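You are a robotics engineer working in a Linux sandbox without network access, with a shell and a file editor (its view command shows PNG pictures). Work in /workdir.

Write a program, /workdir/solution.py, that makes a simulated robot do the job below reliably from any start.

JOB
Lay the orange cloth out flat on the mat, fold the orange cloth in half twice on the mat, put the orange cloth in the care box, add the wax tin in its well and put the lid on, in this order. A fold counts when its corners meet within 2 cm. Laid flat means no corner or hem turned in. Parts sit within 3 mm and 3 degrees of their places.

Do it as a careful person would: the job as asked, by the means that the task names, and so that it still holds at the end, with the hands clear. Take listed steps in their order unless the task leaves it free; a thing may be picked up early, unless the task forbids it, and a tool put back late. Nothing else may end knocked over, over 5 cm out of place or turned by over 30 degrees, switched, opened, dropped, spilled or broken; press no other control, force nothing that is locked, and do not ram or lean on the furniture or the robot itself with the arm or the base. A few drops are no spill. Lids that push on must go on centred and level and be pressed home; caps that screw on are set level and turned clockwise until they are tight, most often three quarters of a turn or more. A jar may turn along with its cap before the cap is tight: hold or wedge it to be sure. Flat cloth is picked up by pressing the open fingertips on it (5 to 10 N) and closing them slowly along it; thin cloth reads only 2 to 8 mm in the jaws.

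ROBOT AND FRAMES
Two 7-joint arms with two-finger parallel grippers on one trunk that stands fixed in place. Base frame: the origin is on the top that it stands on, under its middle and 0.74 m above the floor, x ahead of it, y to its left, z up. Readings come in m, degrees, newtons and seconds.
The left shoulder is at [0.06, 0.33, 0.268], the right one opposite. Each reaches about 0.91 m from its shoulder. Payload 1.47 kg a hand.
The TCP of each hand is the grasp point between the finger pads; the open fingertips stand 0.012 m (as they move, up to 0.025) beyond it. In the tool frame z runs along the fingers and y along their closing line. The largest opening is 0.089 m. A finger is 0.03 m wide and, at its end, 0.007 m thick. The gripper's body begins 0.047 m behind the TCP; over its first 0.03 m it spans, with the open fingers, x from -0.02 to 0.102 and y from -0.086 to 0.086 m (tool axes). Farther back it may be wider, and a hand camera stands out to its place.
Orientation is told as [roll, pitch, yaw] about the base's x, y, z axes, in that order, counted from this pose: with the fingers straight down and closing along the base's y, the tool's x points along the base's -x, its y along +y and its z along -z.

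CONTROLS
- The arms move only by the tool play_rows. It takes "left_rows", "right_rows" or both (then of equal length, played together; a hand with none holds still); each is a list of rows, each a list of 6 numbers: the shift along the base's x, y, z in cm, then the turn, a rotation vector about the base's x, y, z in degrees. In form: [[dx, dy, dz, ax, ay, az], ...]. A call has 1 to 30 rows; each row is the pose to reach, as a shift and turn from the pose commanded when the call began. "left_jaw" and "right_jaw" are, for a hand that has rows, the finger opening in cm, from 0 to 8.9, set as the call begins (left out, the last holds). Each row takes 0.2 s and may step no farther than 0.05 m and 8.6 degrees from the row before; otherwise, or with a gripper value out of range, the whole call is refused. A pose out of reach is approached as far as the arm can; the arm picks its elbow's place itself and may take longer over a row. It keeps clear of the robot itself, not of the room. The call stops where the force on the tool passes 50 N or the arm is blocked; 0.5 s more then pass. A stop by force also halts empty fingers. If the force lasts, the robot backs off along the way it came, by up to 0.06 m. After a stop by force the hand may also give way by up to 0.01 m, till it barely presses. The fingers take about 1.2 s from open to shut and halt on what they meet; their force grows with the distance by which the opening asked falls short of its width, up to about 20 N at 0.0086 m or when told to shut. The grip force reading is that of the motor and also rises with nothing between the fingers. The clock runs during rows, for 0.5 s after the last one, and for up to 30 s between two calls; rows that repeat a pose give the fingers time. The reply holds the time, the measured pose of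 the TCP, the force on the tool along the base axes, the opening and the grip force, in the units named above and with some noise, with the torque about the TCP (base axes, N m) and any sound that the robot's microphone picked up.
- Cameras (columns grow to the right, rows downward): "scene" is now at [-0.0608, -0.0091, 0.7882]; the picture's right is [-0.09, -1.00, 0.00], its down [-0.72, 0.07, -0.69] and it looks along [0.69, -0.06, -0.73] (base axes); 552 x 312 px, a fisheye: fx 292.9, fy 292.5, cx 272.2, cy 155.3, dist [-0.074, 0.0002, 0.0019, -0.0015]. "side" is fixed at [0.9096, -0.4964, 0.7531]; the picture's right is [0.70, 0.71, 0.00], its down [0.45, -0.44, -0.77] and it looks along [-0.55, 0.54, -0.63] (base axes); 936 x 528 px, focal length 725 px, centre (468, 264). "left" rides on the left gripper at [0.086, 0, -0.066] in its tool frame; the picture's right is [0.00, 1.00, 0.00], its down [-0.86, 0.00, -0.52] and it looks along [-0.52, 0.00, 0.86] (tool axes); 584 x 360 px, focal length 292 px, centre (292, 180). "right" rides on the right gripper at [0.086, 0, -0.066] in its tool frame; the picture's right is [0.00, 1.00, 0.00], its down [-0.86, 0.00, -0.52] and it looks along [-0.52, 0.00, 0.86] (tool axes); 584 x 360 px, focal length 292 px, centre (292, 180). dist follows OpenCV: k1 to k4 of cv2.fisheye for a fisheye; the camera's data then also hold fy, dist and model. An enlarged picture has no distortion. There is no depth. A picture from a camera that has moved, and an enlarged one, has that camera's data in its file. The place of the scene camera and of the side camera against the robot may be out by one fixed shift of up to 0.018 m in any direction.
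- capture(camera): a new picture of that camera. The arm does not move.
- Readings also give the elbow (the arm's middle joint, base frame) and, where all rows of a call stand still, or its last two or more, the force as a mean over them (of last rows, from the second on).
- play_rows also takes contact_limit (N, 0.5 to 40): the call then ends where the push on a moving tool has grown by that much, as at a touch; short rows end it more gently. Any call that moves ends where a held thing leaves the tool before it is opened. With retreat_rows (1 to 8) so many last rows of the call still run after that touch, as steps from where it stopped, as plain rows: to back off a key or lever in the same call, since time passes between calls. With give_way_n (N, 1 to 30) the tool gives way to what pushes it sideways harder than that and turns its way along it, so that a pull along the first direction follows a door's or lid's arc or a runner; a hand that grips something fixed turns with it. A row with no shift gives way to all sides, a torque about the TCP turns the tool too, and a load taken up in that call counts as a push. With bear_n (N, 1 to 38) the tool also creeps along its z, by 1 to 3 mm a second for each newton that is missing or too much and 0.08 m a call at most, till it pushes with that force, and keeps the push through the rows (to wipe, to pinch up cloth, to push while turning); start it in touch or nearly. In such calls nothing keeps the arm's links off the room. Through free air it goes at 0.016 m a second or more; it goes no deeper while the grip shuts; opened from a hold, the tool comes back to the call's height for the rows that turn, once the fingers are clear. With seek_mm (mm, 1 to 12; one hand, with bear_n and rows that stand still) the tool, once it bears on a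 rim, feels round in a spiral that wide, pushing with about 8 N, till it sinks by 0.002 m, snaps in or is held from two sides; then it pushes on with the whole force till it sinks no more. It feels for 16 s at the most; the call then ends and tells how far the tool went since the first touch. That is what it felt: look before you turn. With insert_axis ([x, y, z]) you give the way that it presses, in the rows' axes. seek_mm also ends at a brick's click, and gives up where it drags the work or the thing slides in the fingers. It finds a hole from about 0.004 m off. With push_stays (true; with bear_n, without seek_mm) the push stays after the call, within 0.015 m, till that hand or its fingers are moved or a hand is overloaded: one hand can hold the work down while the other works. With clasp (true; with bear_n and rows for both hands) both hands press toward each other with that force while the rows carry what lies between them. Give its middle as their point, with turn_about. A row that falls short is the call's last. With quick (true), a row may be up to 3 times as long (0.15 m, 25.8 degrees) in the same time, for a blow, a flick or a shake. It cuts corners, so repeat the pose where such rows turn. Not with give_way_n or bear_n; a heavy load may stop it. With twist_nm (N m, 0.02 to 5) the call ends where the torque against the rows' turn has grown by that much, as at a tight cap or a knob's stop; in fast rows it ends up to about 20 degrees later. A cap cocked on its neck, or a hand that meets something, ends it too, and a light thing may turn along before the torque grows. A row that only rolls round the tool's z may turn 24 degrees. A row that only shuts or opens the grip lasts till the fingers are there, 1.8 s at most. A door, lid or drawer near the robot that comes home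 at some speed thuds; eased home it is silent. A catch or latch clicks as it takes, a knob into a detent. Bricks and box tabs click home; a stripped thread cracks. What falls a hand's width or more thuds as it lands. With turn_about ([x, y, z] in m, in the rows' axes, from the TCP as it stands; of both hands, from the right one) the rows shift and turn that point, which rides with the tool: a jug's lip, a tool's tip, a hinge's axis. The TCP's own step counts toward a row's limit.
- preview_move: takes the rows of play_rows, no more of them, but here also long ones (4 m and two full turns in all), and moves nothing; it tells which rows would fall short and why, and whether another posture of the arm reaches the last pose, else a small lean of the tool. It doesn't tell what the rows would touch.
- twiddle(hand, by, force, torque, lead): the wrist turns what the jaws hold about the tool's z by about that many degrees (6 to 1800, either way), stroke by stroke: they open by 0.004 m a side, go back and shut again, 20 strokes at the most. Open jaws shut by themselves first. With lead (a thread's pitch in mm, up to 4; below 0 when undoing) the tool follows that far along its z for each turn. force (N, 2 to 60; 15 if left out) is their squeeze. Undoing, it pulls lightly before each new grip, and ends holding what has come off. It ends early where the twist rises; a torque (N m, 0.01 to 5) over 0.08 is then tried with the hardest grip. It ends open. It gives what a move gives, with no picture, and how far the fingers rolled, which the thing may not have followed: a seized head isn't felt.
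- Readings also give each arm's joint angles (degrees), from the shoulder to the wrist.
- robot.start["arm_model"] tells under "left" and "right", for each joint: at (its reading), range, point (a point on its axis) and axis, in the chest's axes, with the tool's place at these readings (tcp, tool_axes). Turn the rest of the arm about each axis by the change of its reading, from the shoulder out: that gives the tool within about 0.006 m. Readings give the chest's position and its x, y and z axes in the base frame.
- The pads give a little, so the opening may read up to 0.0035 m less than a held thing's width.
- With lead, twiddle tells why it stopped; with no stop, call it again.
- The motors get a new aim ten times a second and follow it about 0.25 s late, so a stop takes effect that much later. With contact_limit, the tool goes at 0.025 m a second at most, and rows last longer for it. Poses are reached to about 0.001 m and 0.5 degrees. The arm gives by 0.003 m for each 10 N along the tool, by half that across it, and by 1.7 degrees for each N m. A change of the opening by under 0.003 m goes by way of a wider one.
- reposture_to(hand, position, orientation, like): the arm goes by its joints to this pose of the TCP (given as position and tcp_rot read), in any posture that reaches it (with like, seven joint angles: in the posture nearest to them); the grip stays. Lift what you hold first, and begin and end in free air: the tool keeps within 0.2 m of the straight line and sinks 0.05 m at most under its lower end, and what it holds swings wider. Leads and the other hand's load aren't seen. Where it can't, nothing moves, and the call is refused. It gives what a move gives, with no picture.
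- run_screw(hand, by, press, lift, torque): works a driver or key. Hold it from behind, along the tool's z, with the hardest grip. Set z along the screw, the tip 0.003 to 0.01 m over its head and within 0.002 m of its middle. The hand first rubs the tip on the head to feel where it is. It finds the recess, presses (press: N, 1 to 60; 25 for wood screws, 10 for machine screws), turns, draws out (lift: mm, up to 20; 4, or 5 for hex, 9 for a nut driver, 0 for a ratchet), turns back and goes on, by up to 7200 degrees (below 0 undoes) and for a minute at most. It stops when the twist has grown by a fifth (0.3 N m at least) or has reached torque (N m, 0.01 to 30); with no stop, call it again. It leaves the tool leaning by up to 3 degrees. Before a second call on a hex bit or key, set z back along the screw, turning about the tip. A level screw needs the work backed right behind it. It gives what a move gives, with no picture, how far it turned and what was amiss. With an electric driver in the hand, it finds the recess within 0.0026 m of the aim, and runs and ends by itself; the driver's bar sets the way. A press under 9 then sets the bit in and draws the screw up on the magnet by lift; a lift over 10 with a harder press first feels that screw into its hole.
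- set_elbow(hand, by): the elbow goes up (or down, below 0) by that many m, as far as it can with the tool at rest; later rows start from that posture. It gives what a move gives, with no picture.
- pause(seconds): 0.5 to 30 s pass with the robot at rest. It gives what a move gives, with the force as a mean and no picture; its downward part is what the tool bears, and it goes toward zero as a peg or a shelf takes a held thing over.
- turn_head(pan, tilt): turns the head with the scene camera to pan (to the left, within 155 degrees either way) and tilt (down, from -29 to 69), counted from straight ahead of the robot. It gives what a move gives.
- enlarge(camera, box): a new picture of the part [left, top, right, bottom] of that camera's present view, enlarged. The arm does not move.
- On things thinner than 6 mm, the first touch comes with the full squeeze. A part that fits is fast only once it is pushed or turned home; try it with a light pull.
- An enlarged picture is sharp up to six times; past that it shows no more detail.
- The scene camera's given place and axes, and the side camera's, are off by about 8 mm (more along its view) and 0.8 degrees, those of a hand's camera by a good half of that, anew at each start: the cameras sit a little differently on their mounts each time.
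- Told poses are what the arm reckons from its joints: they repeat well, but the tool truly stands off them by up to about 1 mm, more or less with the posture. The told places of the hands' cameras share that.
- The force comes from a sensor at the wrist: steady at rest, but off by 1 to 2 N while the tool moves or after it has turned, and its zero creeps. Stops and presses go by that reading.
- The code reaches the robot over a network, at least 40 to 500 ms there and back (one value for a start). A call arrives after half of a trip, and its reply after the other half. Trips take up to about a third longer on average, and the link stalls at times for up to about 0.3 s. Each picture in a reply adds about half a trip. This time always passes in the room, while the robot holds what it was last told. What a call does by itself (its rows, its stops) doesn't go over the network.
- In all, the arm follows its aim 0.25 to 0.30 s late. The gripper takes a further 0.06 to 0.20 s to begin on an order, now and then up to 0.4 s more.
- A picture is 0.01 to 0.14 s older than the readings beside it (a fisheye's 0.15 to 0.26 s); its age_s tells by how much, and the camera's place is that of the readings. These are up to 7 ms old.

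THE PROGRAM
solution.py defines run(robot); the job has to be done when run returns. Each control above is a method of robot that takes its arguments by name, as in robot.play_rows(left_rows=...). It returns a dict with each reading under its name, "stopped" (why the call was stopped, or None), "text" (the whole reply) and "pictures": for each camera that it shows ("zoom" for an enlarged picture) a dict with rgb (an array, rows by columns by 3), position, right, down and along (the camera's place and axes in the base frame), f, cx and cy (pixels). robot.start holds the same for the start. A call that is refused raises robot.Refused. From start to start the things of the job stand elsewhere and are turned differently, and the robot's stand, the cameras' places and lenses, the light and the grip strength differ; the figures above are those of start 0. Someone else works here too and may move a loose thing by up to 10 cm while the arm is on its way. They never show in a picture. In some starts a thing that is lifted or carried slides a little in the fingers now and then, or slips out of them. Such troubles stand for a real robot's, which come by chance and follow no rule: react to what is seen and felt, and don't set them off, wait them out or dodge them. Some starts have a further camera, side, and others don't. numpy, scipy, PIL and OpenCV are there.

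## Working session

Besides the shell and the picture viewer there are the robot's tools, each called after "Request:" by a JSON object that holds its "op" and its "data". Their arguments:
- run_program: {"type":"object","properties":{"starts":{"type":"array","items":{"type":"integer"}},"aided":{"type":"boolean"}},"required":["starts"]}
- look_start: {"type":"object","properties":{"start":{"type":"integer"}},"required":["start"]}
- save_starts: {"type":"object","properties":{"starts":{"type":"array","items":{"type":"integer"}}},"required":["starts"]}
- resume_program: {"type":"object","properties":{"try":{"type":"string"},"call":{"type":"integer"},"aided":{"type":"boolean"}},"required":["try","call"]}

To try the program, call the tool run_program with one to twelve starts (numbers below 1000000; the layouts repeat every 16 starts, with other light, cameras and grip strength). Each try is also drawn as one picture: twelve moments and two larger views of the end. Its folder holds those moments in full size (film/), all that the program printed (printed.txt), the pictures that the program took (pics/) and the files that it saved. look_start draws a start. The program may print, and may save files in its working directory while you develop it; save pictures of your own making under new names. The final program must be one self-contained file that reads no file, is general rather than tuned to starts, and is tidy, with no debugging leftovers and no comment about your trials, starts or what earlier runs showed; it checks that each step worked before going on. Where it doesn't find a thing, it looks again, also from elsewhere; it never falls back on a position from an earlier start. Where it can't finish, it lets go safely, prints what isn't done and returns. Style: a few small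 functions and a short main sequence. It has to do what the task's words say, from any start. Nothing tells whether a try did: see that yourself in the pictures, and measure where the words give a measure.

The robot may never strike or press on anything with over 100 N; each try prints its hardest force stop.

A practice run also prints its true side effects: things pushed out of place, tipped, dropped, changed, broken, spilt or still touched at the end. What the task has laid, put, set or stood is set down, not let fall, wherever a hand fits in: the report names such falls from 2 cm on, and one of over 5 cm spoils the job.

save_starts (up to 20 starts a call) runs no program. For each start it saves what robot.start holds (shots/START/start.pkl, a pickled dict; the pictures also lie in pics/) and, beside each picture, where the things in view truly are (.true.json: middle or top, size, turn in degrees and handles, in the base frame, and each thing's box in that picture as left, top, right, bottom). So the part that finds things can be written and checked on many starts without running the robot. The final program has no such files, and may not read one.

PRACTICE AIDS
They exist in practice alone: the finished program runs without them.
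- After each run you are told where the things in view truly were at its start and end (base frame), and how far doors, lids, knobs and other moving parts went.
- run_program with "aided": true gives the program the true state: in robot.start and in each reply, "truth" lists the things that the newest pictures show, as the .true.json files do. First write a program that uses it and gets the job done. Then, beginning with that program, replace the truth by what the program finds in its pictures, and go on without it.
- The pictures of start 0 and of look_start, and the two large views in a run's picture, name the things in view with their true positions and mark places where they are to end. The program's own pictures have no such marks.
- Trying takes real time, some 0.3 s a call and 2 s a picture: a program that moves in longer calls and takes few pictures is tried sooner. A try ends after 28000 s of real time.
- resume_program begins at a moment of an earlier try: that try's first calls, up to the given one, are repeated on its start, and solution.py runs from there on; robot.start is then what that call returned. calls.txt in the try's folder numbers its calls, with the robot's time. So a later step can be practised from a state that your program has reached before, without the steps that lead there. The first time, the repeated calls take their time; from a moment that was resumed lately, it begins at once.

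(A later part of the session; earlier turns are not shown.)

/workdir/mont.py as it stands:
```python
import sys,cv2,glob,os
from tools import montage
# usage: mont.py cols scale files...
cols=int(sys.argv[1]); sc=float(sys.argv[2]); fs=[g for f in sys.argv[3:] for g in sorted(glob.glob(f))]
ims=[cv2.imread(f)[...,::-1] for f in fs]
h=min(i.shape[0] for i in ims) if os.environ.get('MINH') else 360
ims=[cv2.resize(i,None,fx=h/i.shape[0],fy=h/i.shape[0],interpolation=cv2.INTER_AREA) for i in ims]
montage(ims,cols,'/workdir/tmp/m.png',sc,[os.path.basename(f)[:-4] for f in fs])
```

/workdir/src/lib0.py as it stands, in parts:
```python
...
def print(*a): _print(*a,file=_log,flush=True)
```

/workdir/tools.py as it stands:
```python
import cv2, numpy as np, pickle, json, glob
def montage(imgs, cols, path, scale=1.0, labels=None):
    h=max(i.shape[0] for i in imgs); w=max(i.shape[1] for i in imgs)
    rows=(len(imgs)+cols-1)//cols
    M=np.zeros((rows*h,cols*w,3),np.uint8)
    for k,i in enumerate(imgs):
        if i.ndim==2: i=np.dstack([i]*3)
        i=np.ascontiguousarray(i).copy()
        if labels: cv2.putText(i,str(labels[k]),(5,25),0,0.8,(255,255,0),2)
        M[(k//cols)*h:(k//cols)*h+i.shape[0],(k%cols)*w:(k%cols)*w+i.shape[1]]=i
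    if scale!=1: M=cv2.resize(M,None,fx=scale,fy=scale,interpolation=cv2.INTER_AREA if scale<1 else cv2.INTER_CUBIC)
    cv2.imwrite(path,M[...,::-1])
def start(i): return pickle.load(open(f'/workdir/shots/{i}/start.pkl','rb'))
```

Request:
{"op": "run_program", "data": {"starts": [0,2,5,7,12,13], "aided": true}}

```text
start 0: the program crashed; ended at 27 s after 12 calls; force stops 0; side effects: none; picture: runs/025_start0/film.png
truly, at the start (base frame, m): orange cloth middle [0.223, -0.203, 0.02], its own corners [[0.155, -0.285, 0.001], [0.232, -0.215, 0.001], [0.22, -0.117, 0.001], [0.168, -0.154, 0.034]], 22% lying open; mat top [0.403, 0.064, 0.003], turned 45.0 degrees; care box top [0.681, 0.245, 0.005], turned 45.0 degrees; wax tin middle [0.056, -0.077, 0.016], turned 25.0 degrees; box lid middle [0.394, 0.484, 0.02], turned -58.0 degrees; oil flask middle [0.57, 0.312, 0.018], turned 45.0 degrees
truly, at the end (base frame, m): orange cloth middle [0.223, -0.203, 0.02], its own corners [[0.155, -0.285, 0.001], [0.232, -0.215, 0.001], [0.22, -0.117, 0.001], [0.168, -0.154, 0.034]], 22% lying open; mat top [0.403, 0.064, 0.003], turned 45.0 degrees; care box top [0.681, 0.245, 0.005], turned 45.0 degrees; wax tin middle [0.056, -0.077, 0.016], turned 25.0 degrees; box lid middle [0.394, 0.484, 0.02], turned -58.0 degrees
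Traceback (most recent call last):
  File "solution.py", line 737, in run
    for t in (mat,box,lid,tin): log(t.name,t.pose-true_pose(rig,t))
                                                  ~~~~~~~~~^^^^^^^
  File "solution.py", line 732, in true_pose
    t=rig.robot.truth[{'mat':'mat_top','lid':'box lid'}.get(thing.name,thing.name)]; return np.r_[t.get('centre',t.get('top'))[:2],t['yaw']]
      ~~~~~~~~~~~~~~~^^^^^^^^^^^^^^^^^^^^^^^^^^^^^^^^^^^^^^^^^^^^^^^^^^^^^^^^^^^^^^
KeyError: 'care box'

start 2: the program ran to its end; ended at 158 s after 72 calls; force stops 0; side effects: none; picture: runs/025_start2/film.png
truly, at the start (base frame, m): orange cloth middle [0.18, -0.14, 0.021], its own corners [[0.123, -0.242, 0.001], [0.181, -0.156, 0.001], [0.136, -0.042, 0.001], [0.274, -0.172, 0.001]], 27% lying open; mat top [0.403, 0.064, 0.003], turned 45.0 degrees; care box top [0.681, 0.245, 0.005], turned 45.0 degrees; wax tin middle [0.237, 0.33, 0.016], turned 64.0 degrees; box lid middle [0.488, 0.581, 0.02], turned 144.0 degrees; oil flask middle [0.57, 0.312, 0.018], turned 45.0 degrees; care box middle [0.66, 0.266, 0.028], turned 45.0 degrees
truly, at the end (base frame, m): orange cloth middle [0.18, -0.14, 0.021], its own corners [[0.123, -0.242, 0.001], [0.181, -0.156, 0.001], [0.136, -0.042, 0.001], [0.274, -0.172, 0.001]], 27% lying open; mat top [0.403, 0.064, 0.003], turned 45.0 degrees; care box top [0.681, 0.244, 0.005], turned 45.0 degrees; wax tin middle [0.237, 0.33, 0.016], turned 64.0 degrees; box lid middle [0.659, 0.264, 0.07], turned -135.0 degrees; oil flask middle [0.57, 0.312, 0.018], turned 45.0 degrees; care box middle [0.66, 0.265, 0.028], turned 45.0 degrees

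start 5: the program ran to its end; ended at 116 s after 66 calls; force stops 0; side effects: none; picture: runs/025_start5/film.png
truly, at the start (base frame, m): orange cloth middle [0.236, -0.235, 0.024], its own corners [[0.205, -0.338, 0.001], [0.241, -0.246, 0.006], [0.192, -0.133, 0.001], [0.259, -0.289, 0.027]], 19% lying open; mat top [0.403, 0.064, 0.003], turned 45.0 degrees; care box top [0.681, 0.245, 0.005], turned 45.0 degrees; wax tin middle [0.091, -0.183, 0.016], turned 107.0 degrees; box lid middle [0.493, 0.57, 0.02], turned -161.0 degrees; oil flask middle [0.57, 0.312, 0.018], turned 45.0 degrees; care box middle [0.66, 0.266, 0.028], turned 45.0 degrees
truly, at the end (base frame, m): orange cloth middle [0.236, -0.235, 0.024], its own corners [[0.205, -0.338, 0.001], [0.241, -0.246, 0.006], [0.192, -0.133, 0.001], [0.259, -0.289, 0.027]], 19% lying open; mat top [0.403, 0.064, 0.003], turned 45.0 degrees; care box top [0.681, 0.245, 0.005], turned 45.0 degrees; wax tin middle [0.091, -0.183, 0.016], turned 107.0 degrees; box lid middle [0.66, 0.267, 0.076], turned 50.0 degrees; oil flask middle [0.57, 0.312, 0.018], turned 45.0 degrees; care box middle [0.66, 0.266, 0.028], turned 45.0 degrees

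start 7: the program ran to its end; ended at 139 s after 70 calls; force stops 0; side effects: none; picture: runs/025_start7/film.png
truly, at the start (base frame, m): orange cloth middle [0.209, -0.176, 0.02], its own corners [[0.148, -0.266, 0.006], [0.24, -0.213, 0.002], [0.208, -0.081, 0.001], [0.164, -0.203, 0.064]], 23% lying open; mat top [0.403, 0.064, 0.003], turned 45.0 degrees; care box top [0.681, 0.245, 0.005], turned 45.0 degrees; wax tin middle [0.094, 0.063, 0.016], turned -118.0 degrees; box lid middle [0.473, 0.528, 0.02], turned -26.0 degrees; oil flask middle [0.57, 0.312, 0.018], turned 45.0 degrees; care box middle [0.66, 0.266, 0.028], turned 45.0 degrees
truly, at the end (base frame, m): orange cloth middle [0.209, -0.176, 0.02], its own corners [[0.148, -0.266, 0.006], [0.24, -0.213, 0.002], [0.208, -0.081, 0.001], [0.164, -0.203, 0.064]], 23% lying open; mat top [0.403, 0.064, 0.003], turned 45.0 degrees; care box top [0.681, 0.245, 0.005], turned 45.0 degrees; wax tin middle [0.641, 0.382, 0.021], turned -81.0 degrees; box lid middle [0.66, 0.266, 0.07], turned 45.0 degrees; care box middle [0.66, 0.266, 0.028], turned 45.0 degrees; oil flask middle [0.57, 0.312, 0.018], turned 45.0 degrees

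start 12: the program ran to its end; ended at 182 s after 108 calls; force stops 0; side effects: none; picture: runs/025_start12/film.png
truly, at the start (base frame, m): orange cloth middle [0.386, -0.185, 0.018], its own corners [[0.383, -0.314, 0.006], [0.408, -0.206, 0.001], [0.292, -0.121, 0.001], [0.496, -0.148, 0.001]], 31% lying open; mat top [0.29, 0.13, 0.003], turned 90.0 degrees; care box top [0.359, 0.455, 0.005], turned 90.0 degrees; wax tin middle [0.119, -0.134, 0.016], turned 64.0 degrees; box lid middle [-0.007, 0.561, 0.02], turned 158.0 degrees; care box middle [0.329, 0.455, 0.028], turned 90.0 degrees; oil flask middle [0.233, 0.424, 0.018], turned 90.0 degrees
truly, at the end (base frame, m): orange cloth middle [0.386, -0.185, 0.018], its own corners [[0.383, -0.314, 0.006], [0.408, -0.206, 0.001], [0.292, -0.121, 0.001], [0.496, -0.148, 0.001]], 31% lying open; mat top [0.29, 0.13, 0.003], turned 90.0 degrees; care box top [0.359, 0.455, 0.005], turned 90.0 degrees; wax tin middle [0.288, 0.098, 0.019], turned 67.0 degrees; box lid middle [0.329, 0.455, 0.07], turned 90.0 degrees; care box middle [0.329, 0.455, 0.028], turned 90.0 degrees; oil flask middle [0.233, 0.424, 0.018], turned 90.0 degrees

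start 13: the program ran to its end; ended at 250 s after 135 calls; force stops 0; side effects: none; picture: runs/025_start13/film.png
truly, at the start (base frame, m): orange cloth middle [0.349, -0.117, 0.021], its own corners [[0.431, -0.186, 0.001], [0.383, -0.111, 0.002], [0.252, -0.11, 0.001], [0.328, -0.058, 0.045]], 20% lying open; mat top [0.29, 0.18, 0.003], turned 90.0 degrees; care box top [0.359, 0.505, 0.005], turned 90.0 degrees; wax tin middle [0.055, -0.079, 0.016], turned 78.0 degrees; box lid middle [-0.011, 0.614, 0.02], turned 64.0 degrees; care box middle [0.329, 0.505, 0.028], turned 90.0 degrees; oil flask middle [0.233, 0.474, 0.018], turned 90.0 degrees
truly, at the end (base frame, m): orange cloth middle [0.349, -0.117, 0.021], its own corners [[0.431, -0.186, 0.001], [0.383, -0.111, 0.002], [0.252, -0.11, 0.001], [0.328, -0.058, 0.045]], 20% lying open; mat top [0.29, 0.18, 0.003], turned 90.0 degrees; care box top [0.359, 0.505, 0.005], turned 90.0 degrees; wax tin middle [0.256, 0.109, 0.019], turned 51.0 degrees; box lid middle [-0.009, 0.615, 0.02], turned 65.0 degrees; oil flask middle [0.233, 0.474, 0.018], turned 90.0 degrees; care box middle [0.329, 0.505, 0.028], turned 90.0 degrees
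```

```bash
cd /workdir; for s in 2 5 7 12 13; do echo "=== $s"; cut -c1-330 runs/025_start$s/log.txt; done
```

```text
=== 2
mat [ 0.0011 -0.0009  0.0887]
care box [-0.01  -0.011 -3.   ]
lid [-0.003 -0.001  0.   ]
wax tin [  0.003   0.    -64.   ]
TROUBLE the right hand did not get to its place 
TROUBLE the right hand did not get to its place 
   STOP #35 89.5 stopped in row 24 (left hand): the arm was blocked (arm near the other arm); the commanded pose is now the measured one
TROUBLE the right hand did not get to its place stopped in row 24 (left hand): the arm was blocked (arm near the other arm); the commanded pose is now the measured one
TROUBLE the right hand did not get to its place 
   ink [np.float32(11.482783), np.float32(6.8111105)]
   lid plan (np.float64(-29.675950338587356), array([ 0., -0.,  0.])) (np.float64(51.042321227195686), array([ 0., -0.,  0.])) [ 0.0003 -0.0005  0.4264] [  0.0005  -0.0005 180.1447]
   lid held [(array([0.4885, 0.5808, 0.0211]), [0.1, 0.1, 0.0], 0.0296)] 139.3
   lid over [(array([0.6616, 0.2657, 0.103 ]), [0.2, -0.1, -2.7], 0.0296)] 144.0
{'name': 'box lid', 'centre': [0.66, 0.263, 0.101], 'size': [0.211, 0.262, 0.039], 'yaw': -136.0, 'tilt': 0, 'foot_top_z': [0.081, 0.122]}
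   lid down [(array([0.6604, 0.2664, 0.0715]), [1.8, 1.0, -1.6], 0.0296)] 146.7
   goal [ 0.0002 -0.0008  0.0006]
   rub 0.002 -0.0012212716412328128 [0.5 2.  3.6]
put_lid True 154.9
{'name': 'box lid', 'centre': [0.659, 0.264, 0.07], 'size': [0.211, 0.262, 0.039], 'yaw': -135.0, 'tilt': 0, 'foot_top_z': [0.05, 0.089]} {'name': 'care box', 'centre': [0.66, 0.265, 0.028], 'size': [0.211, 0.262, 0.056], 'yaw': 45.0, 'tilt': 0, 'foot_top_z': [0.0, 0.056]}
=== 5
mat [ 0.0004 -0.0006  0.0156]
care box [-0.01  -0.011 -3.   ]
lid [ -0.003   0.    179.   ]
wax tin [   0.004    0.003 -107.   ]
put_tin False 39.1
put_tin False 44.1
put_tin False 49.0
put_tin False 53.9
   ink [np.float32(8.79499), np.float32(14.855734)]
   lid plan (np.float64(88.86875592649803), array([ 0., -0.,  0.])) (np.float64(-64.85673810586556), array([ 0., -0.,  0.])) [  0.0011  -0.0007 359.782 ] [ 0.0008 -0.0009  0.0565]
   lid held [(array([0.494 , 0.5697, 0.0212]), [0.6, 0.3, 0.0], 0.03)] 77.4
   lid over [(array([0.6607, 0.2651, 0.102 ]), [-0.3, -0.5, -2.3], 0.0295)] 84.1
{'name': 'box lid', 'centre': [0.66, 0.267, 0.099], 'size': [0.211, 0.262, 0.039], 'yaw': 49.0, 'tilt': 1, 'foot_top_z': [0.079, 0.12]}
   STOP #49 87.4 stopped in row 4 (left hand): the force on the tool changed by as much as was asked; the commanded pose now lies on the row's line
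   lid down [(array([0.6615, 0.2649, 0.0781]), [-0.1, -0.2, -2.3], 0.0295)] 87.4
   goal [-0.0006  0.0003 -0.006 ]
   rub 0.002 0.006073598909019318 [-2.7  1.1  4.5]
   rub 0.0035 0.005673748333158271 [-0.8  0.   4.9]
   rub 0.006 0.0053737856887663 [-1.2  0.8  4.4]
   rub None 0.005173785688766294 [-1.5  0.8  4.1]
put_lid False 112.6
{'name': 'box lid', 'centre': [0.66, 0.267, 0.076], 'size': [0.211, 0.262, 0.039], 'yaw': 50.0, 'tilt': 0, 'foot_top_z': [0.056, 0.095]} {'name': 'care box', 'centre': [0.66, 0.266, 0.028], 'size': [0.211, 0.262, 0.056], 'yaw': 45.0, 'tilt': 0, 'foot_top_z': [0.0, 0.056]}
=== 7
mat [-0.0008 -0.0001 -0.0197]
care box [-0.01  -0.011 -3.   ]
lid [ -0.003   0.002 182.   ]
wax tin [  0.001   0.002 118.   ]
put_tin False 48.1
   STOP #34 82.4 stopped in row 3 (left hand): the force on the tool changed by as much as was asked; the commanded pose now lies on the row's line
   tin down [(array([0.6365, 0.3789, 0.0448]), [-0.5, 0.4, -0.4], 0.0453)] 82.4
   goal [-0.0004 -0.001  -0.011 ]
   tin open [(array([0.6364, 0.3788, 0.0456]), [0.0, 0.0, -0.4], 0.0513)] 85.2
{'name': 'wax tin', 'centre': [0.641, 0.382, 0.021], 'size': [0.046, 0.046, 0.032], 'yaw': -81.0, 'tilt': 0, 'foot_top_z': [0.005, 0.037]} {'name': 'care box', 'centre': [0.66, 0.266, 0.028], 'size': [0.211, 0.262, 0.056], 'yaw': 45.0, 'tilt': 0, 'foot_top_z': [0.0, 0.056]}
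   rub 0.002 -0.000899619229539815 [-3.8  0.   7.1]
put_tin True 97.0
   ink [np.float32(8.70277), np.float32(13.415323)]
   lid plan (np.float64(-19.38315989503569), array([ 0., -0.,  0.])) (np.float64(51.23704117588472), array([ 0., -0.,  0.])) [ -0.0001  -0.     360.3898] [-0.0011 -0.0006  0.01  ]
   lid held [(array([0.4722, 0.5277, 0.0212]), [-0.4, 0.3, 0.1], 0.0297)] 115.0
   lid over [(array([0.6602, 0.267 , 0.1023]), [0.0, 0.0, -3.0], 0.0297)] 121.2
{'name': 'box lid', 'centre': [0.661, 0.267, 0.099], 'size': [0.211, 0.262, 0.039], 'yaw': 44.0, 'tilt': 4, 'foot_top_z': [0.07, 0.128]}
   STOP #61 125.3 stopped in row 4 (left hand): the force on the tool changed by as much as was asked; the commanded pose now lies on the row's line
   lid down [(array([0.66  , 0.2648, 0.0807]), [0.3, -0.1, -3.0], 0.0297)] 125.3
   goal [-0.0001  0.0007 -0.0086]
   rub 0.002 0.00018583212427214502 [-0.3  0.   3.7]
put_lid True 134.5
{'name': 'box lid', 'centre': [0.66, 0.266, 0.07], 'size': [0.211, 0.262, 0.039], 'yaw': 45.0, 'tilt': 0, 'foot_top_z': [0.05, 0.089]} {'name': 'care box', 'centre': [0.66, 0.266, 0.028], 'size': [0.211, 0.262, 0.056], 'yaw': 45.0, 'tilt': 0, 'foot_top_z': [0.0, 0.056]}
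=== 12
mat [ -0.0007  -0.0001 -90.06  ]
care box [ 0.001 -0.005  0.   ]
lid [-0.003 -0.001  1.   ]
wax tin [  0.001   0.004 -64.   ]
   STOP #32 67.3 stopped in row 2 (right hand): the held thing left the tool; the commanded pose is now the measured one
TROUBLE a carried thing slipped out
   STOP #49 91.6 stopped in row 4 (right hand): the force on the tool changed by as much as was asked; the commanded pose now lies on the row's lin
put_tin False 94.6
   STOP #65 117.0 stopped in row 8 (left hand): the held thing left the tool; the commanded pose is now the measured one
TROUBLE the left hand did not get to its place stopped in row 8 (left hand): the held thing left the tool; the commanded pose is now the measured one
   STOP #82 141.5 stopped in row 4 (left hand): the held thing left the tool; the commanded pose is now the measured one
TROUBLE a carried thing slipped out
   ink [np.float32(19.173304), np.float32(10.2754545)]
   lid plan (np.float64(106.30896516528509), array([-0.0838, -0.0245,  0.    ])) (np.float64(38.768601871680346), array([-0.0546,  0.068 ,  0.    ])) [-0.0007  0.0002 -0.509 ] [ 0.0002 -0.0001 -0.0493]
   lid held [(array([-0.0075,  0.5616,  0.0211]), [-0.4, -0.1, 0.4], 0.03)] 166.1
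   lid over [(array([0.3289, 0.4549, 0.1018]), [-0.3, 0.3, -2.9], 0.03)] 171.3
{'name': 'box lid', 'centre': [0.329, 0.455, 0.1], 'size': [0.211, 0.262, 0.039], 'yaw': 91.0, 'tilt': 0, 'foot_top_z': [0.08, 0.121]}
   lid down [(array([0.3289, 0.455 , 0.0715]), [0.4, 0.1, -2.7], 0.03)] 174.2
   goal [ 0.0004 -0.0002  0.0006]
   rub 0.002 -0.0011125578270777398 [-3.  -1.8  6.2]
put_lid True 178.9
{'name': 'box lid', 'centre': [0.329, 0.455, 0.07], 'size': [0.211, 0.262, 0.039], 'yaw': 90.0, 'tilt': 0, 'foot_top_z': [0.05, 0.089]} {'name': 'care box', 'centre': [0.329, 0.455, 0.028], 'size': [0.211, 0.262, 0.056], 'yaw': 90.0, 'tilt': 0, 'foot_top_z': [0.0, 0.056]}
=== 13
mat [ -0.0021   0.0005 -90.0823]
care box [0.001 0.    0.   ]
lid [ 0.001  0.001 -1.   ]
wax tin [  0.     -0.001 -78.   ]
TROUBLE the wax tin was not found
put_tin False 123.0
put_tin False 179.3
   STOP #118 219.7 stopped in row 4 (right hand): the force on the tool changed by as much as was asked; the commanded pose now lies on the row's lin
put_tin False 222.9
   ink [np.float32(25.803669), np.float32(16.02986)]
   lid plan (np.float64(58.81372440116118), array([ 0., -0.,  0.])) (np.float64(84.83047199198421), array([ 0., -0.,  0.])) [ 0.0014 -0.0007 -0.1438] [-0.0006 -0.0011 -0.1271]
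   lid held [(array([-0.0095,  0.6139,  0.0215]), [0.5, -0.5, 0.0], 0.0297)] 244.3
   STOP #133 247.3 stopped in row 2 (left hand): the held thing left the tool; the commanded pose is now the measured one
TROUBLE the left hand did not get to its place stopped in row 2 (left hand): the held thing left the tool; the commanded pose is now the measured one
{'name': 'box lid', 'centre': [-0.009, 0.615, 0.02], 'size': [0.211, 0.262, 0.039], 'yaw': 65.0, 'tilt': 0, 'foot_top_z': [0.0, 0.039]} {'name': 'care box', 'centre': [0.329, 0.505, 0.028], 'size': [0.211, 0.262, 0.056], 'yaw': 90.0, 'tilt': 0, 'foot_top_z': [0.0, 0.056]}
```

```bash
cd /workdir; cat tr.py; python3 tr.py 025_start2 25 92 r | cut -c1-200; echo; python3 tr.py 025_start12 50 69 r| cut -c1-200; python3 tr.py 025_start12 105 143 l| cut -c1-200; echo;  python3 tr.py 025_start13 236 250 l| cut -c1-200
```

```text
import sys
# tr.py run t0 t1 [hand]
r,t0,t1=sys.argv[1],float(sys.argv[2]),float(sys.argv[3]); h=sys.argv[4] if len(sys.argv)>4 else 'lr'
for l in open(f'/workdir/runs/{r}/trace.txt'):
    t,rest=l.split(' ',1)
    if t0<=float(t)<=t1:
        a=rest.strip().split(' | ')
        print(t,' | '.join(x.replace(', ',',') for x,k in zip(a,'lr') if k in h))
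32.8 [0.3002,-0.4502,0.3] [-0.1,0.0,160.1] F[5.9,-6.8,2.3] o0.0888 q[-27.3,-42.1,0.5,140.6,0.4,81.5,-7.1] #12
36.0 [0.3002,-0.4502,0.3] [-0.1,0.0,160.1] F[5.9,-7.0,2.2] o0.0888 q[-27.3,-42.1,0.4,140.5,0.4,81.6,-7.1] #14
38.6 [0.3002,-0.4502,0.3] [-0.1,0.0,160.1] F[5.9,-7.0,2.5] o0.0888 q[-27.3,-42.1,0.5,140.6,0.4,81.5,-7.1] #16
44.2 [0.2493,0.2529,0.2105] [-0.9,20.4,-108.2] F[5.1,-5.5,2.6] o0.0888 q[35.5,19.0,39.7,107.7,-17.9,38.1,11.8] #17
45.6 [0.2494,0.2528,0.2105] [-0.9,20.4,-108.3] F[5.0,-5.8,2.8] o0.0699 q[35.4,19.0,39.7,107.7,-17.9,38.0,11.8] #18
47.1 [0.249,0.2528,0.3102] [-1.0,20.3,-108.3] F[4.8,-6.5,2.4] o0.0699 q[33.9,13.9,42.5,97.0,-11.5,52.6,7.4] #19
52.5 [0.2996,-0.4502,0.3002] [0.2,0.1,160.0] F[6.2,-6.8,2.9] o0.0699 q[-26.0,-42.3,-0.4,140.7,-0.4,81.5,-6.2] #20
55.9 [0.2996,-0.4501,0.3002] [0.2,0.0,160.1] F[6.3,-7.1,2.7] o0.0699 q[-25.9,-42.2,-0.4,140.6,-0.5,81.6,-6.3] #21
60.1 [0.2996,-0.4502,0.3002] [0.2,0.0,160.1] F[6.2,-6.7,2.6] o0.0699 q[-25.9,-42.3,-0.4,140.6,-0.5,81.6,-6.3] #23
62.6 [0.2996,-0.4502,0.3002] [0.2,0.0,160.1] F[6.1,-7.0,2.4] o0.0699 q[-25.9,-42.2,-0.4,140.6,-0.5,81.6,-6.3] #25
68.2 [0.2434,0.2569,0.2101] [-1.2,20.7,-107.5] F[6.4,-6.1,3.0] o0.0888 q[37.8,18.9,37.7,107.5,-16.6,37.5,10.6] #26
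69.6 [0.2434,0.2568,0.2101] [-1.1,20.7,-107.5] F[5.1,-6.0,2.8] o0.0699 q[37.9,18.9,37.6,107.6,-16.6,37.4,10.6] #27
71.1 [0.2435,0.2557,0.3099] [-1.1,20.7,-107.5] F[5.2,-6.0,2.4] o0.0699 q[36.2,13.6,40.3,97.1,-10.4,51.9,6.4] #28
76.3 [0.2994,-0.4495,0.2996] [-0.2,-0.3,160.2] F[6.1,-7.5,2.4] o0.0699 q[-22.3,-42.1,-3.1,140.5,-1.9,81.8,-4.5] #29
78.8 [0.3003,-0.4491,0.2999] [-0.1,-0.3,160.3] F[5.9,-7.4,2.7] o0.0699 q[-22.3,-42.0,-3.0,140.4,-1.9,81.9,-4.5] #30
82.3 [0.3003,-0.4491,0.2999] [-0.2,-0.4,160.3] F[5.6,-7.0,2.6] o0.0699 q[-22.3,-41.9,-3.0,140.4,-1.9,81.9,-4.5] #32
84.0 [0.3003,-0.449,0.2998] [-0.1,-0.3,160.3] F[6.1,-7.4,2.3] o0.0699 q[-22.3,-42.0,-3.0,140.4,-1.9,81.9,-4.5] #34
89.5 [0.2591,0.2428,0.2124] [-1.9,19.7,-109.6] F[3.2,-4.5,2.9] o0.0888 q[37.3,17.0,35.8,108.5,-12.8,38.3,8.2] #35
91.0 [0.2647,0.2402,0.2122] [-1.8,19.6,-110.2] F[4.9,-6.2,2.4] o0.0699 q[37.0,16.9,35.5,108.7,-12.7,38.3,8.2] #36

52.9 [0.2998,-0.4497,0.3005] [-0.1,0.1,160.1] F[-0.9,-0.3,0.3] o0.0889 q[-10.7,-43.3,-11.2,140.5,-7.6,82.3,2.0] #22
56.0 [0.1472,-0.0399,0.2065] [0.3,21.0,-106.7] F[-0.8,0.0,0.5] o0.0889 q[51.1,-55.2,23.3,166.7,28.1,47.6,-20.6] #23
58.1 [0.1182,-0.1329,0.1402] [-0.2,-10.1,-106.7] F[-0.8,-0.2,0.0] o0.0889 q[47.2,-45.3,26.5,164.4,18.4,69.2,-16.7] #26
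59.8 [0.1186,-0.1332,0.0681] [-0.2,-10.1,-106.2] F[-0.7,0.0,0.0] o0.076 q[46.9,-32.4,31.9,170.8,21.8,50.2,-16.4] #28
61.7 [0.1184,-0.134,0.0395] [0.1,-9.9,-106.9] F[0.0,-0.1,0.0] o0.076 q[45.8,-24.9,34.6,172.5,22.3,40.7,-15.0] #29
63.4 [0.1183,-0.134,0.0395] [0.1,-9.8,-106.9] F[0.0,-0.2,0.1] o0.0499 q[45.8,-24.9,34.5,172.5,22.3,40.7,-15.1] #30
65.3 [0.1183,-0.1339,0.0396] [0.1,-9.8,-106.9] F[0.1,-0.1,0.4] o0.0449 q[45.8,-24.9,34.5,172.5,22.3,40.8,-15.0] #31
67.3 [0.1189,-0.1337,0.0694] [0.1,-9.7,-106.9] F[-0.1,-0.4,0.2] o0.0 q[47.3,-33.3,31.7,171.1,21.9,50.4,-15.8] #32
106.2 [0.2531,0.049,0.1478] [0.1,-10.3,124.5] F[0.2,0.0,-0.2] o0.0889 q[18.0,-13.0,36.5,140.4,8.5,60.8,-7.3]
107.8 [0.253,0.0502,0.0779] [0.1,-9.8,124.5] F[-0.3,-0.1,-0.2] o0.076 q[16.9,-2.9,38.6,145.7,2.6,46.4,-2.2]
109.7 [0.2524,0.0508,0.0482] [0.1,-9.8,124.5] F[-0.2,-0.1,-0.1] o0.076 q[16.8,2.8,38.3,146.9,-2.7,40.7,1.9]
111.4 [0.2516,0.0503,0.0486] [-0.5,-9.7,124.6] F[-0.4,0.1,-0.1] o0.0499 q[17.1,2.8,38.4,147.0,-3.3,40.6,2.8]
113.3 [0.2518,0.0503,0.0489] [0.0,-9.7,124.5] F[-0.2,0.2,0.5] o0.0441 q[16.9,2.7,38.4,146.9,-2.7,40.7,2.1]
114.8 [0.2515,0.0506,0.1261] [-0.1,-9.9,124.5] F[-0.1,0.1,-0.8] o0.0441 q[18.1,-11.1,37.1,143.0,7.6,56.1,-6.2]
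117.0 [0.3505,0.2207,0.1256] [-4.2,-11.6,144.7] F[-0.4,-0.3,-0.2] o0.0 q[2.5,-14.9,22.0,148.2,-1.2,56.1,-11.7]
119.0 [0.3498,0.2198,0.126] [-4.2,-11.5,144.5] F[-0.2,0.0,-0.1] o0.0698 q[2.6,-15.0,22.0,148.3,-1.1,56.1,-11.7]
120.5 [0.3494,0.2194,0.2259] [-4.2,-11.4,144.5] F[0.3,0.1,0.0] o0.0698 q[3.7,-24.0,19.2,138.1,0.8,74.7,-15.4]
121.8 [0.3496,0.2194,0.2254] [-4.2,-11.5,144.5] F[0.0,0.0,-0.1] o0.0698 q[3.7,-23.8,19.3,138.0,0.7,74.7,-15.4]
124.5 [0.2804,0.4322,0.2878] [0.1,21.2,-155.4] F[0.0,0.1,-0.2] o0.0889 q[-20.5,-71.0,-2.9,160.9,-3.8,68.9,3.4]
129.0 [0.2323,0.0806,0.2069] [-0.2,20.8,124.8] F[0.0,0.2,0.0] o0.0889 q[36.4,-54.1,20.1,166.7,24.1,46.5,-17.5]
130.5 [0.279,0.1204,0.2084] [0.6,20.8,136.1] F[-0.1,0.0,0.0] o0.0889 q[27.8,-53.4,16.3,166.8,20.9,46.0,-15.9]
132.4 [0.2951,0.0982,0.1478] [-0.2,-10.0,135.4] F[-0.1,0.2,0.0] o0.0889 q[17.5,-14.3,26.6,142.8,6.7,60.3,-5.7]
134.0 [0.2949,0.0985,0.0774] [0.0,-9.9,135.5] F[-0.1,0.2,-0.1] o0.076 q[16.7,-4.5,28.1,147.6,2.9,46.3,-2.2]
135.9 [0.2941,0.0997,0.0483] [0.0,-9.9,135.5] F[-0.3,-0.1,0.1] o0.076 q[16.4,0.6,28.1,149.0,-0.5,40.3,0.4]
137.4 [0.2941,0.0997,0.0483] [0.0,-9.8,135.5] F[-0.2,-0.1,0.2] o0.0499 q[16.4,0.6,28.1,149.0,-0.5,40.3,0.4]
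139.3 [0.2941,0.0997,0.0484] [0.0,-9.8,135.5] F[-0.3,-0.1,0.1] o0.0449 q[16.4,0.6,28.1,149.0,-0.5,40.3,0.5]
141.5 [0.2947,0.0988,0.1262] [-0.2,-10.0,135.5] F[-0.1,0.0,0.1] o0.0 q[17.4,-11.9,27.0,144.7,6.0,56.1,-4.8]

237.0 [-0.0095,0.6128,0.1451] [-0.3,-0.2,-121.3] F[0.3,0.3,0.6] o0.0888 q[-48.7,-47.8,-53.3,156.0,-41.6,64.4,-11.1]
238.5 [-0.0094,0.6133,0.0752] [0.0,0.2,-121.1] F[0.1,0.3,0.5] o0.0567 q[-43.6,-38.0,-67.3,160.5,-49.4,48.2,-9.1]
240.5 [-0.0099,0.6139,0.0462] [0.0,0.2,-121.1] F[0.3,0.2,-0.2] o0.0567 q[-38.1,-31.1,-75.7,161.2,-51.6,39.5,-8.4]
242.3 [-0.0096,0.6138,0.046] [0.0,0.2,-121.1] F[0.2,0.0,-0.1] o0.0309 q[-38.1,-31.1,-75.7,161.2,-51.6,39.4,-8.4]
244.3 [-0.0095,0.6138,0.046] [0.0,0.2,-121.1] F[0.5,-0.5,0.0] o0.0297 q[-38.1,-31.1,-75.7,161.2,-51.6,39.5,-8.4]
246.3 [-0.0096,0.6133,0.1267] [0.0,0.2,-121.1] F[-0.1,0.1,-0.7] o0.0273 q[-48.0,-46.3,-56.8,157.5,-43.8,60.7,-10.5]
247.3 [-0.0007,0.6157,0.1267] [0.0,0.2,-120.7] F[-0.1,-0.3,-0.6] o0.0 q[-47.0,-45.2,-56.0,157.6,-42.8,59.8,-9.2]
250.0 [0.2797,0.4733,0.3282] [-0.3,21.1,-147.0] F[0.2,0.1,-0.3] o0.0888 q[-18.6,-64.1,-8.1,151.8,-11.6,71.4,11.3]
```

```bash
cd /workdir; ls runs/025_start5/pics | grep png | tr '\n' ' '; ls runs/025_start13/pics | grep png| tr '\n' ' ';  python3 mont.py 4 .8 'runs/025_start5/pics/01[0-9]_right.png' 'runs/025_start13/pics/01[0-9]_right.png' 'runs/025_start13/pics/0[89][0-9]_right.png' 'runs/025_start13/pics/1[0-9][0-9]_right.png'
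```

```text
000_left.png 000_right.png 000_scene.png 000_side.png 004_left.png 007_left.png 009_left.png 012_left.png 014_left.png 018_right.png 022_right.png 024_right.png 028_right.png 030_right.png 033_right.png 036_right.png 039_right.png 043_left.png 046_left.png 054_left.png 058_left.png 059_zoom.png 080_zoom.png 082_left.png 000_left.png 000_right.png 000_scene.png 000_side.png 004_left.png 007_left.png 009_left.png 012_left.png 014_left.png 018_right.png 022_left.png 025_left.png 027_left.png 031_right.png 034_right.png 036_right.png 039_right.png 043_left.png 045_left.png 048_left.png 052_right.png 054_right.png 056_right.png 063_right.png 067_left.png 069_left.png 072_left.png 076_right.png 079_right.png 081_right.png 085_left.png 087_left.png 090_left.png 094_right.png 096_right.png 098_right.png 101_right.png 104_left.png 107_left.png 109_left.png 113_right.png 115_right.png 118_right.png 120_right.png 124_left.png 126_left.png 129_left.png 132_right.png 135_right.png 150_left.png 153_left.png 159_left.png 164_left.png 
```

View /workdir/tmp/m.png

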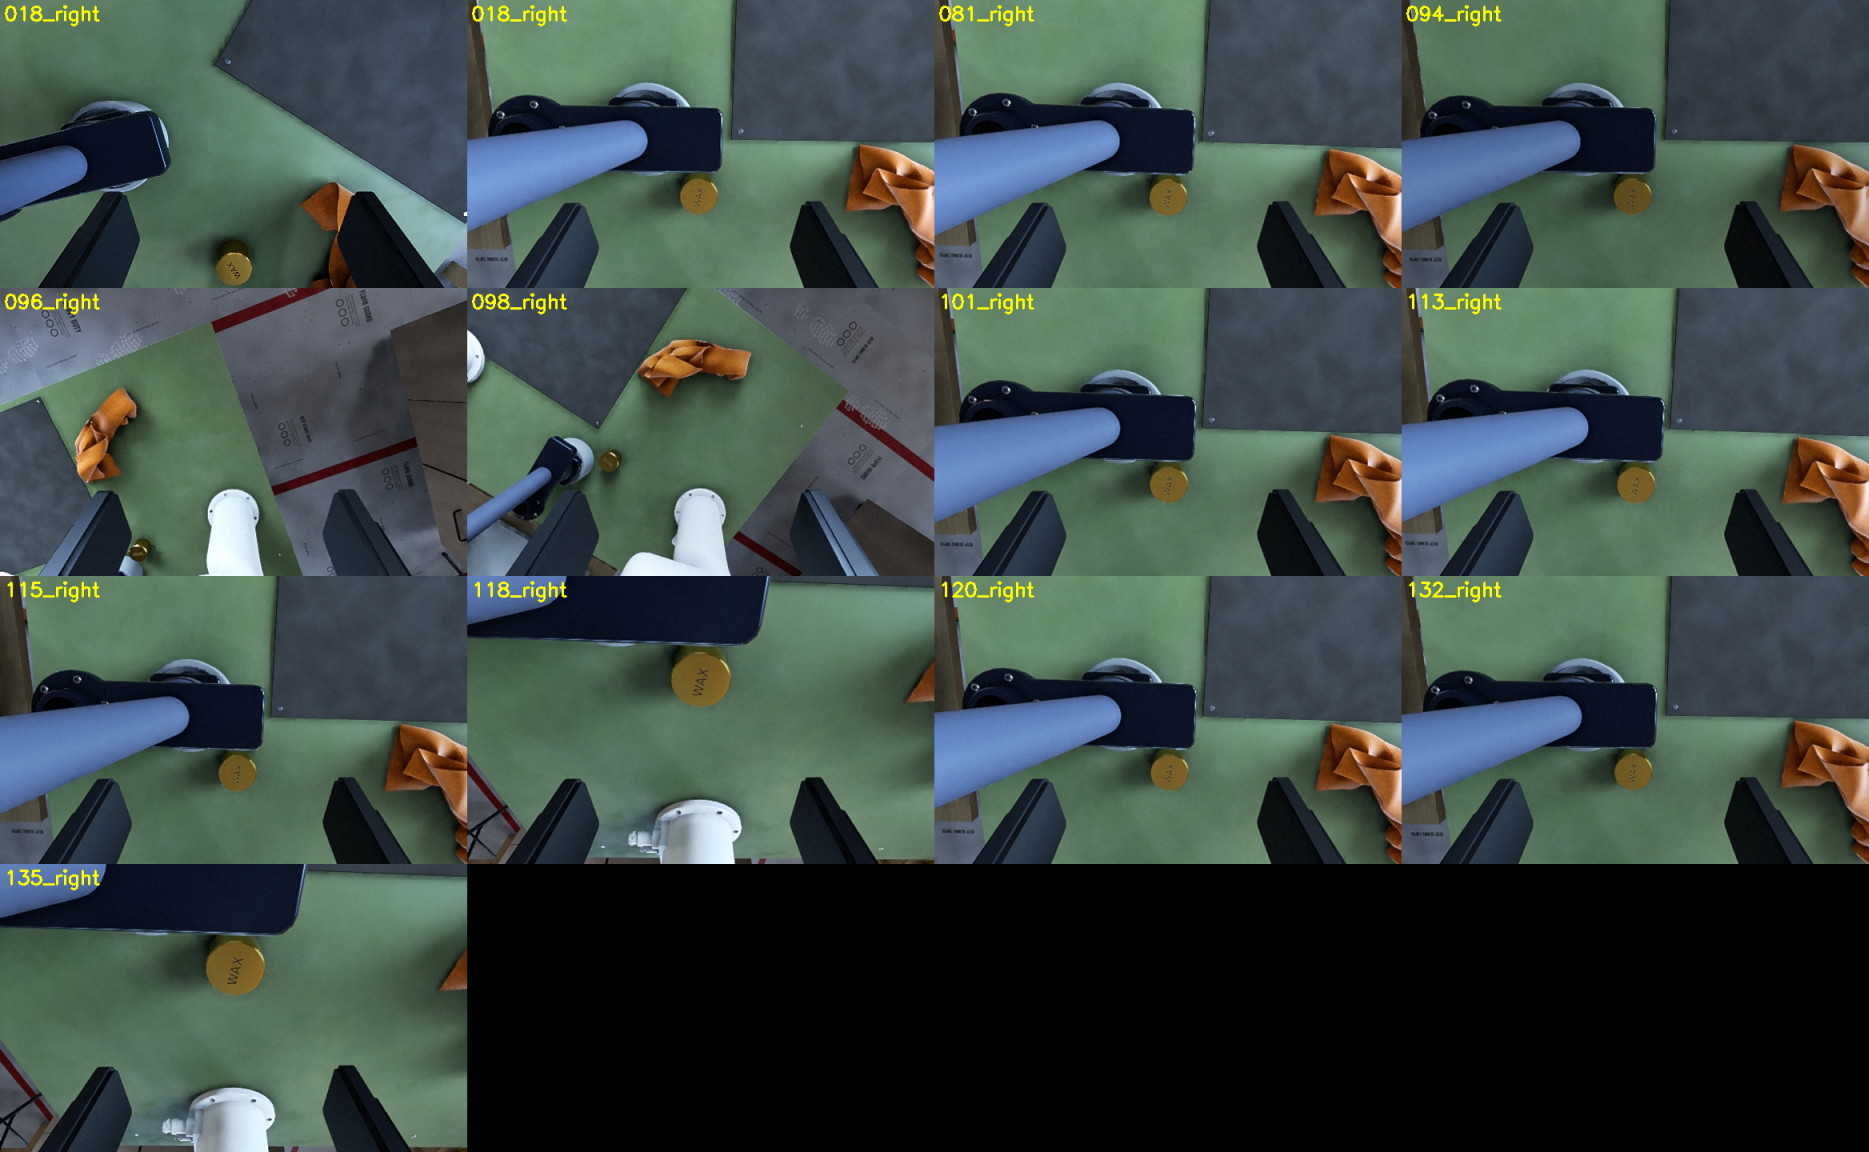

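```bash
cd /workdir; head -4 runs/025_start2/trace.txt | cut -c1-330; python3 -c "
from tools import start
for i in range(16): s=start(i); print(i,s['left_position'],s['left_contact_force'],s['right_position'],s['right_contact_force'],s['right_joint angles'])"; ls runs/025_start7/pics | grep png | tr '\n' ' '; python3 mont.py 4 .8 'runs/025_start5/pics/05[0-9]_*.png'  'runs/025_start5/pics/08[0-9]_*.png' 'runs/025_start7/pics/0[3-9][0-9]_*.png'
```

```text
5.8 [0.4746, 0.4524, 0.3189] [0.1, 0.0, 0.0] F[0.1, 0.0, 0.1] o0.0888 q[-70.4, -14.5, 47.8, 111.7, 10.9, 78.3, 154.3] | [0.2998, -0.4503, 0.2998] [-0.1, 0.0, 159.9] F[5.6, -6.9, 2.2] o0.0888 q[-27.4, -42.2, 0.4, 140.7, 0.4, 81.5, -7.0] #1
9.3 [0.1103, 0.6191, 0.4578] [0.1, 20.9, -100.0] F[-2.2, 2.7, 0.2] o0.0888 q[-58.4, -48.8, -10.1, 123.4, -12.3, 84.4, 12.5] | [0.3002, -0.4502, 0.3] [-0.1, 0.0, 160.1] F[5.8, -7.0, 2.5] o0.0888 q[-27.3, -42.1, 0.5, 140.6, 0.4, 81.5, -7.1] #2
11.9 [0.3438, 0.4057, 0.4571] [-0.3, 20.9, -164.9] F[-4.0, 3.7, 0.1] o0.0888 q[-28.0, -48.0, 6.3, 123.7, 7.2, 83.2, -7.3] | [0.3002, -0.4502, 0.3] [-0.1, 0.0, 160.1] F[6.0, -7.0, 2.6] o0.0888 q[-27.3, -42.1, 0.5, 140.6, 0.4, 81.5, -7.1] #4
14.4 [0.2671, 0.1224, 0.4579] [-0.2, 21.3, 135.0] F[-3.9, 3.3, -0.2] o0.0888 q[0.2, -53.7, 18.8, 122.6, 25.6, 89.8, -26.5] | [0.3002, -0.4502, 0.3] [-0.1, 0.0, 160.1] F[6.0, -7.2, 1.9] o0.0888 q[-27.3, -42.1, 0.5, 140.6, 0.4, 81.5, -7.1] #6
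0 [0.3468, 0.1817, 0.3442] [0.0, 0.0, 0.0] [0.4408, -0.14, 0.2827] [0.0, 0.0, 0.0] [66.2, -12.7, -36.2, 118.6, -7.8, 71.9, -146.9]
1 [0.3813, 0.2636, 0.3592] [0.0, 0.0, 0.0] [0.3828, -0.0811, 0.308] [0.0, 0.0, 0.0] [45.3, -14.0, -6.7, 118.3, -1.7, 75.6, -140.9]
2 [0.4746, 0.4524, 0.3189] [0.0, 0.0, 0.0] [0.5005, -0.0216, 0.314] [0.0, 0.0, 0.0] [17.6, 12.4, 20.0, 88.3, -4.3, 80.1, -142.1]
3 [0.4042, 0.225, 0.278] [0.0, 0.0, 0.0] [0.4555, -0.0795, 0.277] [0.0, 0.0, 0.0] [26.4, -1.8, 5.9, 110.9, 0.2, 70.9, -147.9]
4 [0.1865, 0.7106, 0.3349] [0.0, 0.0, 0.0] [0.3871, 0.0601, 0.2938] [0.0, 0.0, 0.0] [46.1, 5.9, 4.2, 99.0, -0.5, 75.1, -129.6]
5 [0.4626, 0.3013, 0.3467] [0.0, 0.0, 0.0] [0.3873, -0.0567, 0.289] [0.0, 0.0, 0.0] [39.0, -10.0, 0.7, 117.6, 0.2, 72.5, -140.3]
6 [0.2596, 0.6772, 0.2784] [0.0, 0.0, 0.0] [0.4601, -0.0504, 0.357] [0.0, 0.0, 0.0] [28.6, 2.3, 6.5, 93.1, -0.3, 84.7, -144.9]
7 [0.3932, 0.2441, 0.3085] [0.0, 0.0, 0.0] [0.4498, -0.1069, 0.2799] [0.0, 0.0, 0.0] [31.3, -5.5, -1.5, 114.5, -0.2, 71.1, -150.2]
8 [0.4426, 0.4488, 0.3377] [0.0, 0.0, 0.0] [0.3907, -0.032, 0.2865] [0.0, 0.0, 0.0] [37.7, -6.4, 4.1, 114.3, 0.4, 72.1, -138.4]
9 [0.3911, 0.5196, 0.3271] [0.0, 0.0, 0.0] [0.462, 0.0324, 0.2698] [0.0, 0.0, 0.0] [35.1, 12.7, 7.9, 94.4, -1.9, 73.0, -136.7]
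10 [0.1867, 0.71, 0.3592] [0.0, 0.0, 0.0] [0.3838, 0.0768, 0.3432] [0.0, 0.0, 0.0] [48.0, 8.5, 3.9, 87.7, -0.6, 83.8, -128.1]
11 [0.3741, 0.5203, 0.3591] [0.0, 0.0, 0.0] [0.4626, 0.0034, 0.2649] [0.0, 0.0, 0.0] [27.3, 9.3, 13.4, 99.8, -2.3, 71.2, -138.7]
12 [0.3924, 0.5066, 0.3411] [0.0, 0.0, 0.0] [0.3889, 0.0431, 0.3336] [0.0, 0.0, 0.0] [44.7, 3.7, 4.0, 95.2, -0.3, 81.1, -131.2]
13 [0.4159, 0.4543, 0.2679] [0.0, 0.0, 0.0] [0.39, 0.0365, 0.3138] [0.0, 0.0, 0.0] [43.2, 2.6, 5.0, 99.8, -0.2, 77.6, -131.8]
14 [0.5042, 0.4309, 0.2886] [0.0, 0.0, 0.0] [0.3886, -0.0476, 0.3328] [0.0, 0.0, 0.0] [33.3, -9.0, 6.7, 109.4, 1.1, 79.5, -140.3]
15 [0.1872, 0.7099, 0.3058] [0.0, 0.0, 0.0] [0.4615, 0.0364, 0.3423] [0.0, 0.0, 0.0] [36.9, 13.7, 6.7, 81.1, -1.7, 85.3, -136.6]
000_left.png 000_right.png 000_scene.png 000_side.png 006_left.png 008_left.png 011_left.png 014_left.png 016_left.png 020_left.png 023_left.png 026_left.png 029_left.png 032_left.png 035_left.png 047_left.png 048_zoom.png 051_left.png 062_left.png 065_left.png 072_left.png 076_left.png 077_zoom.png 088_zoom.png 091_left.png 
```

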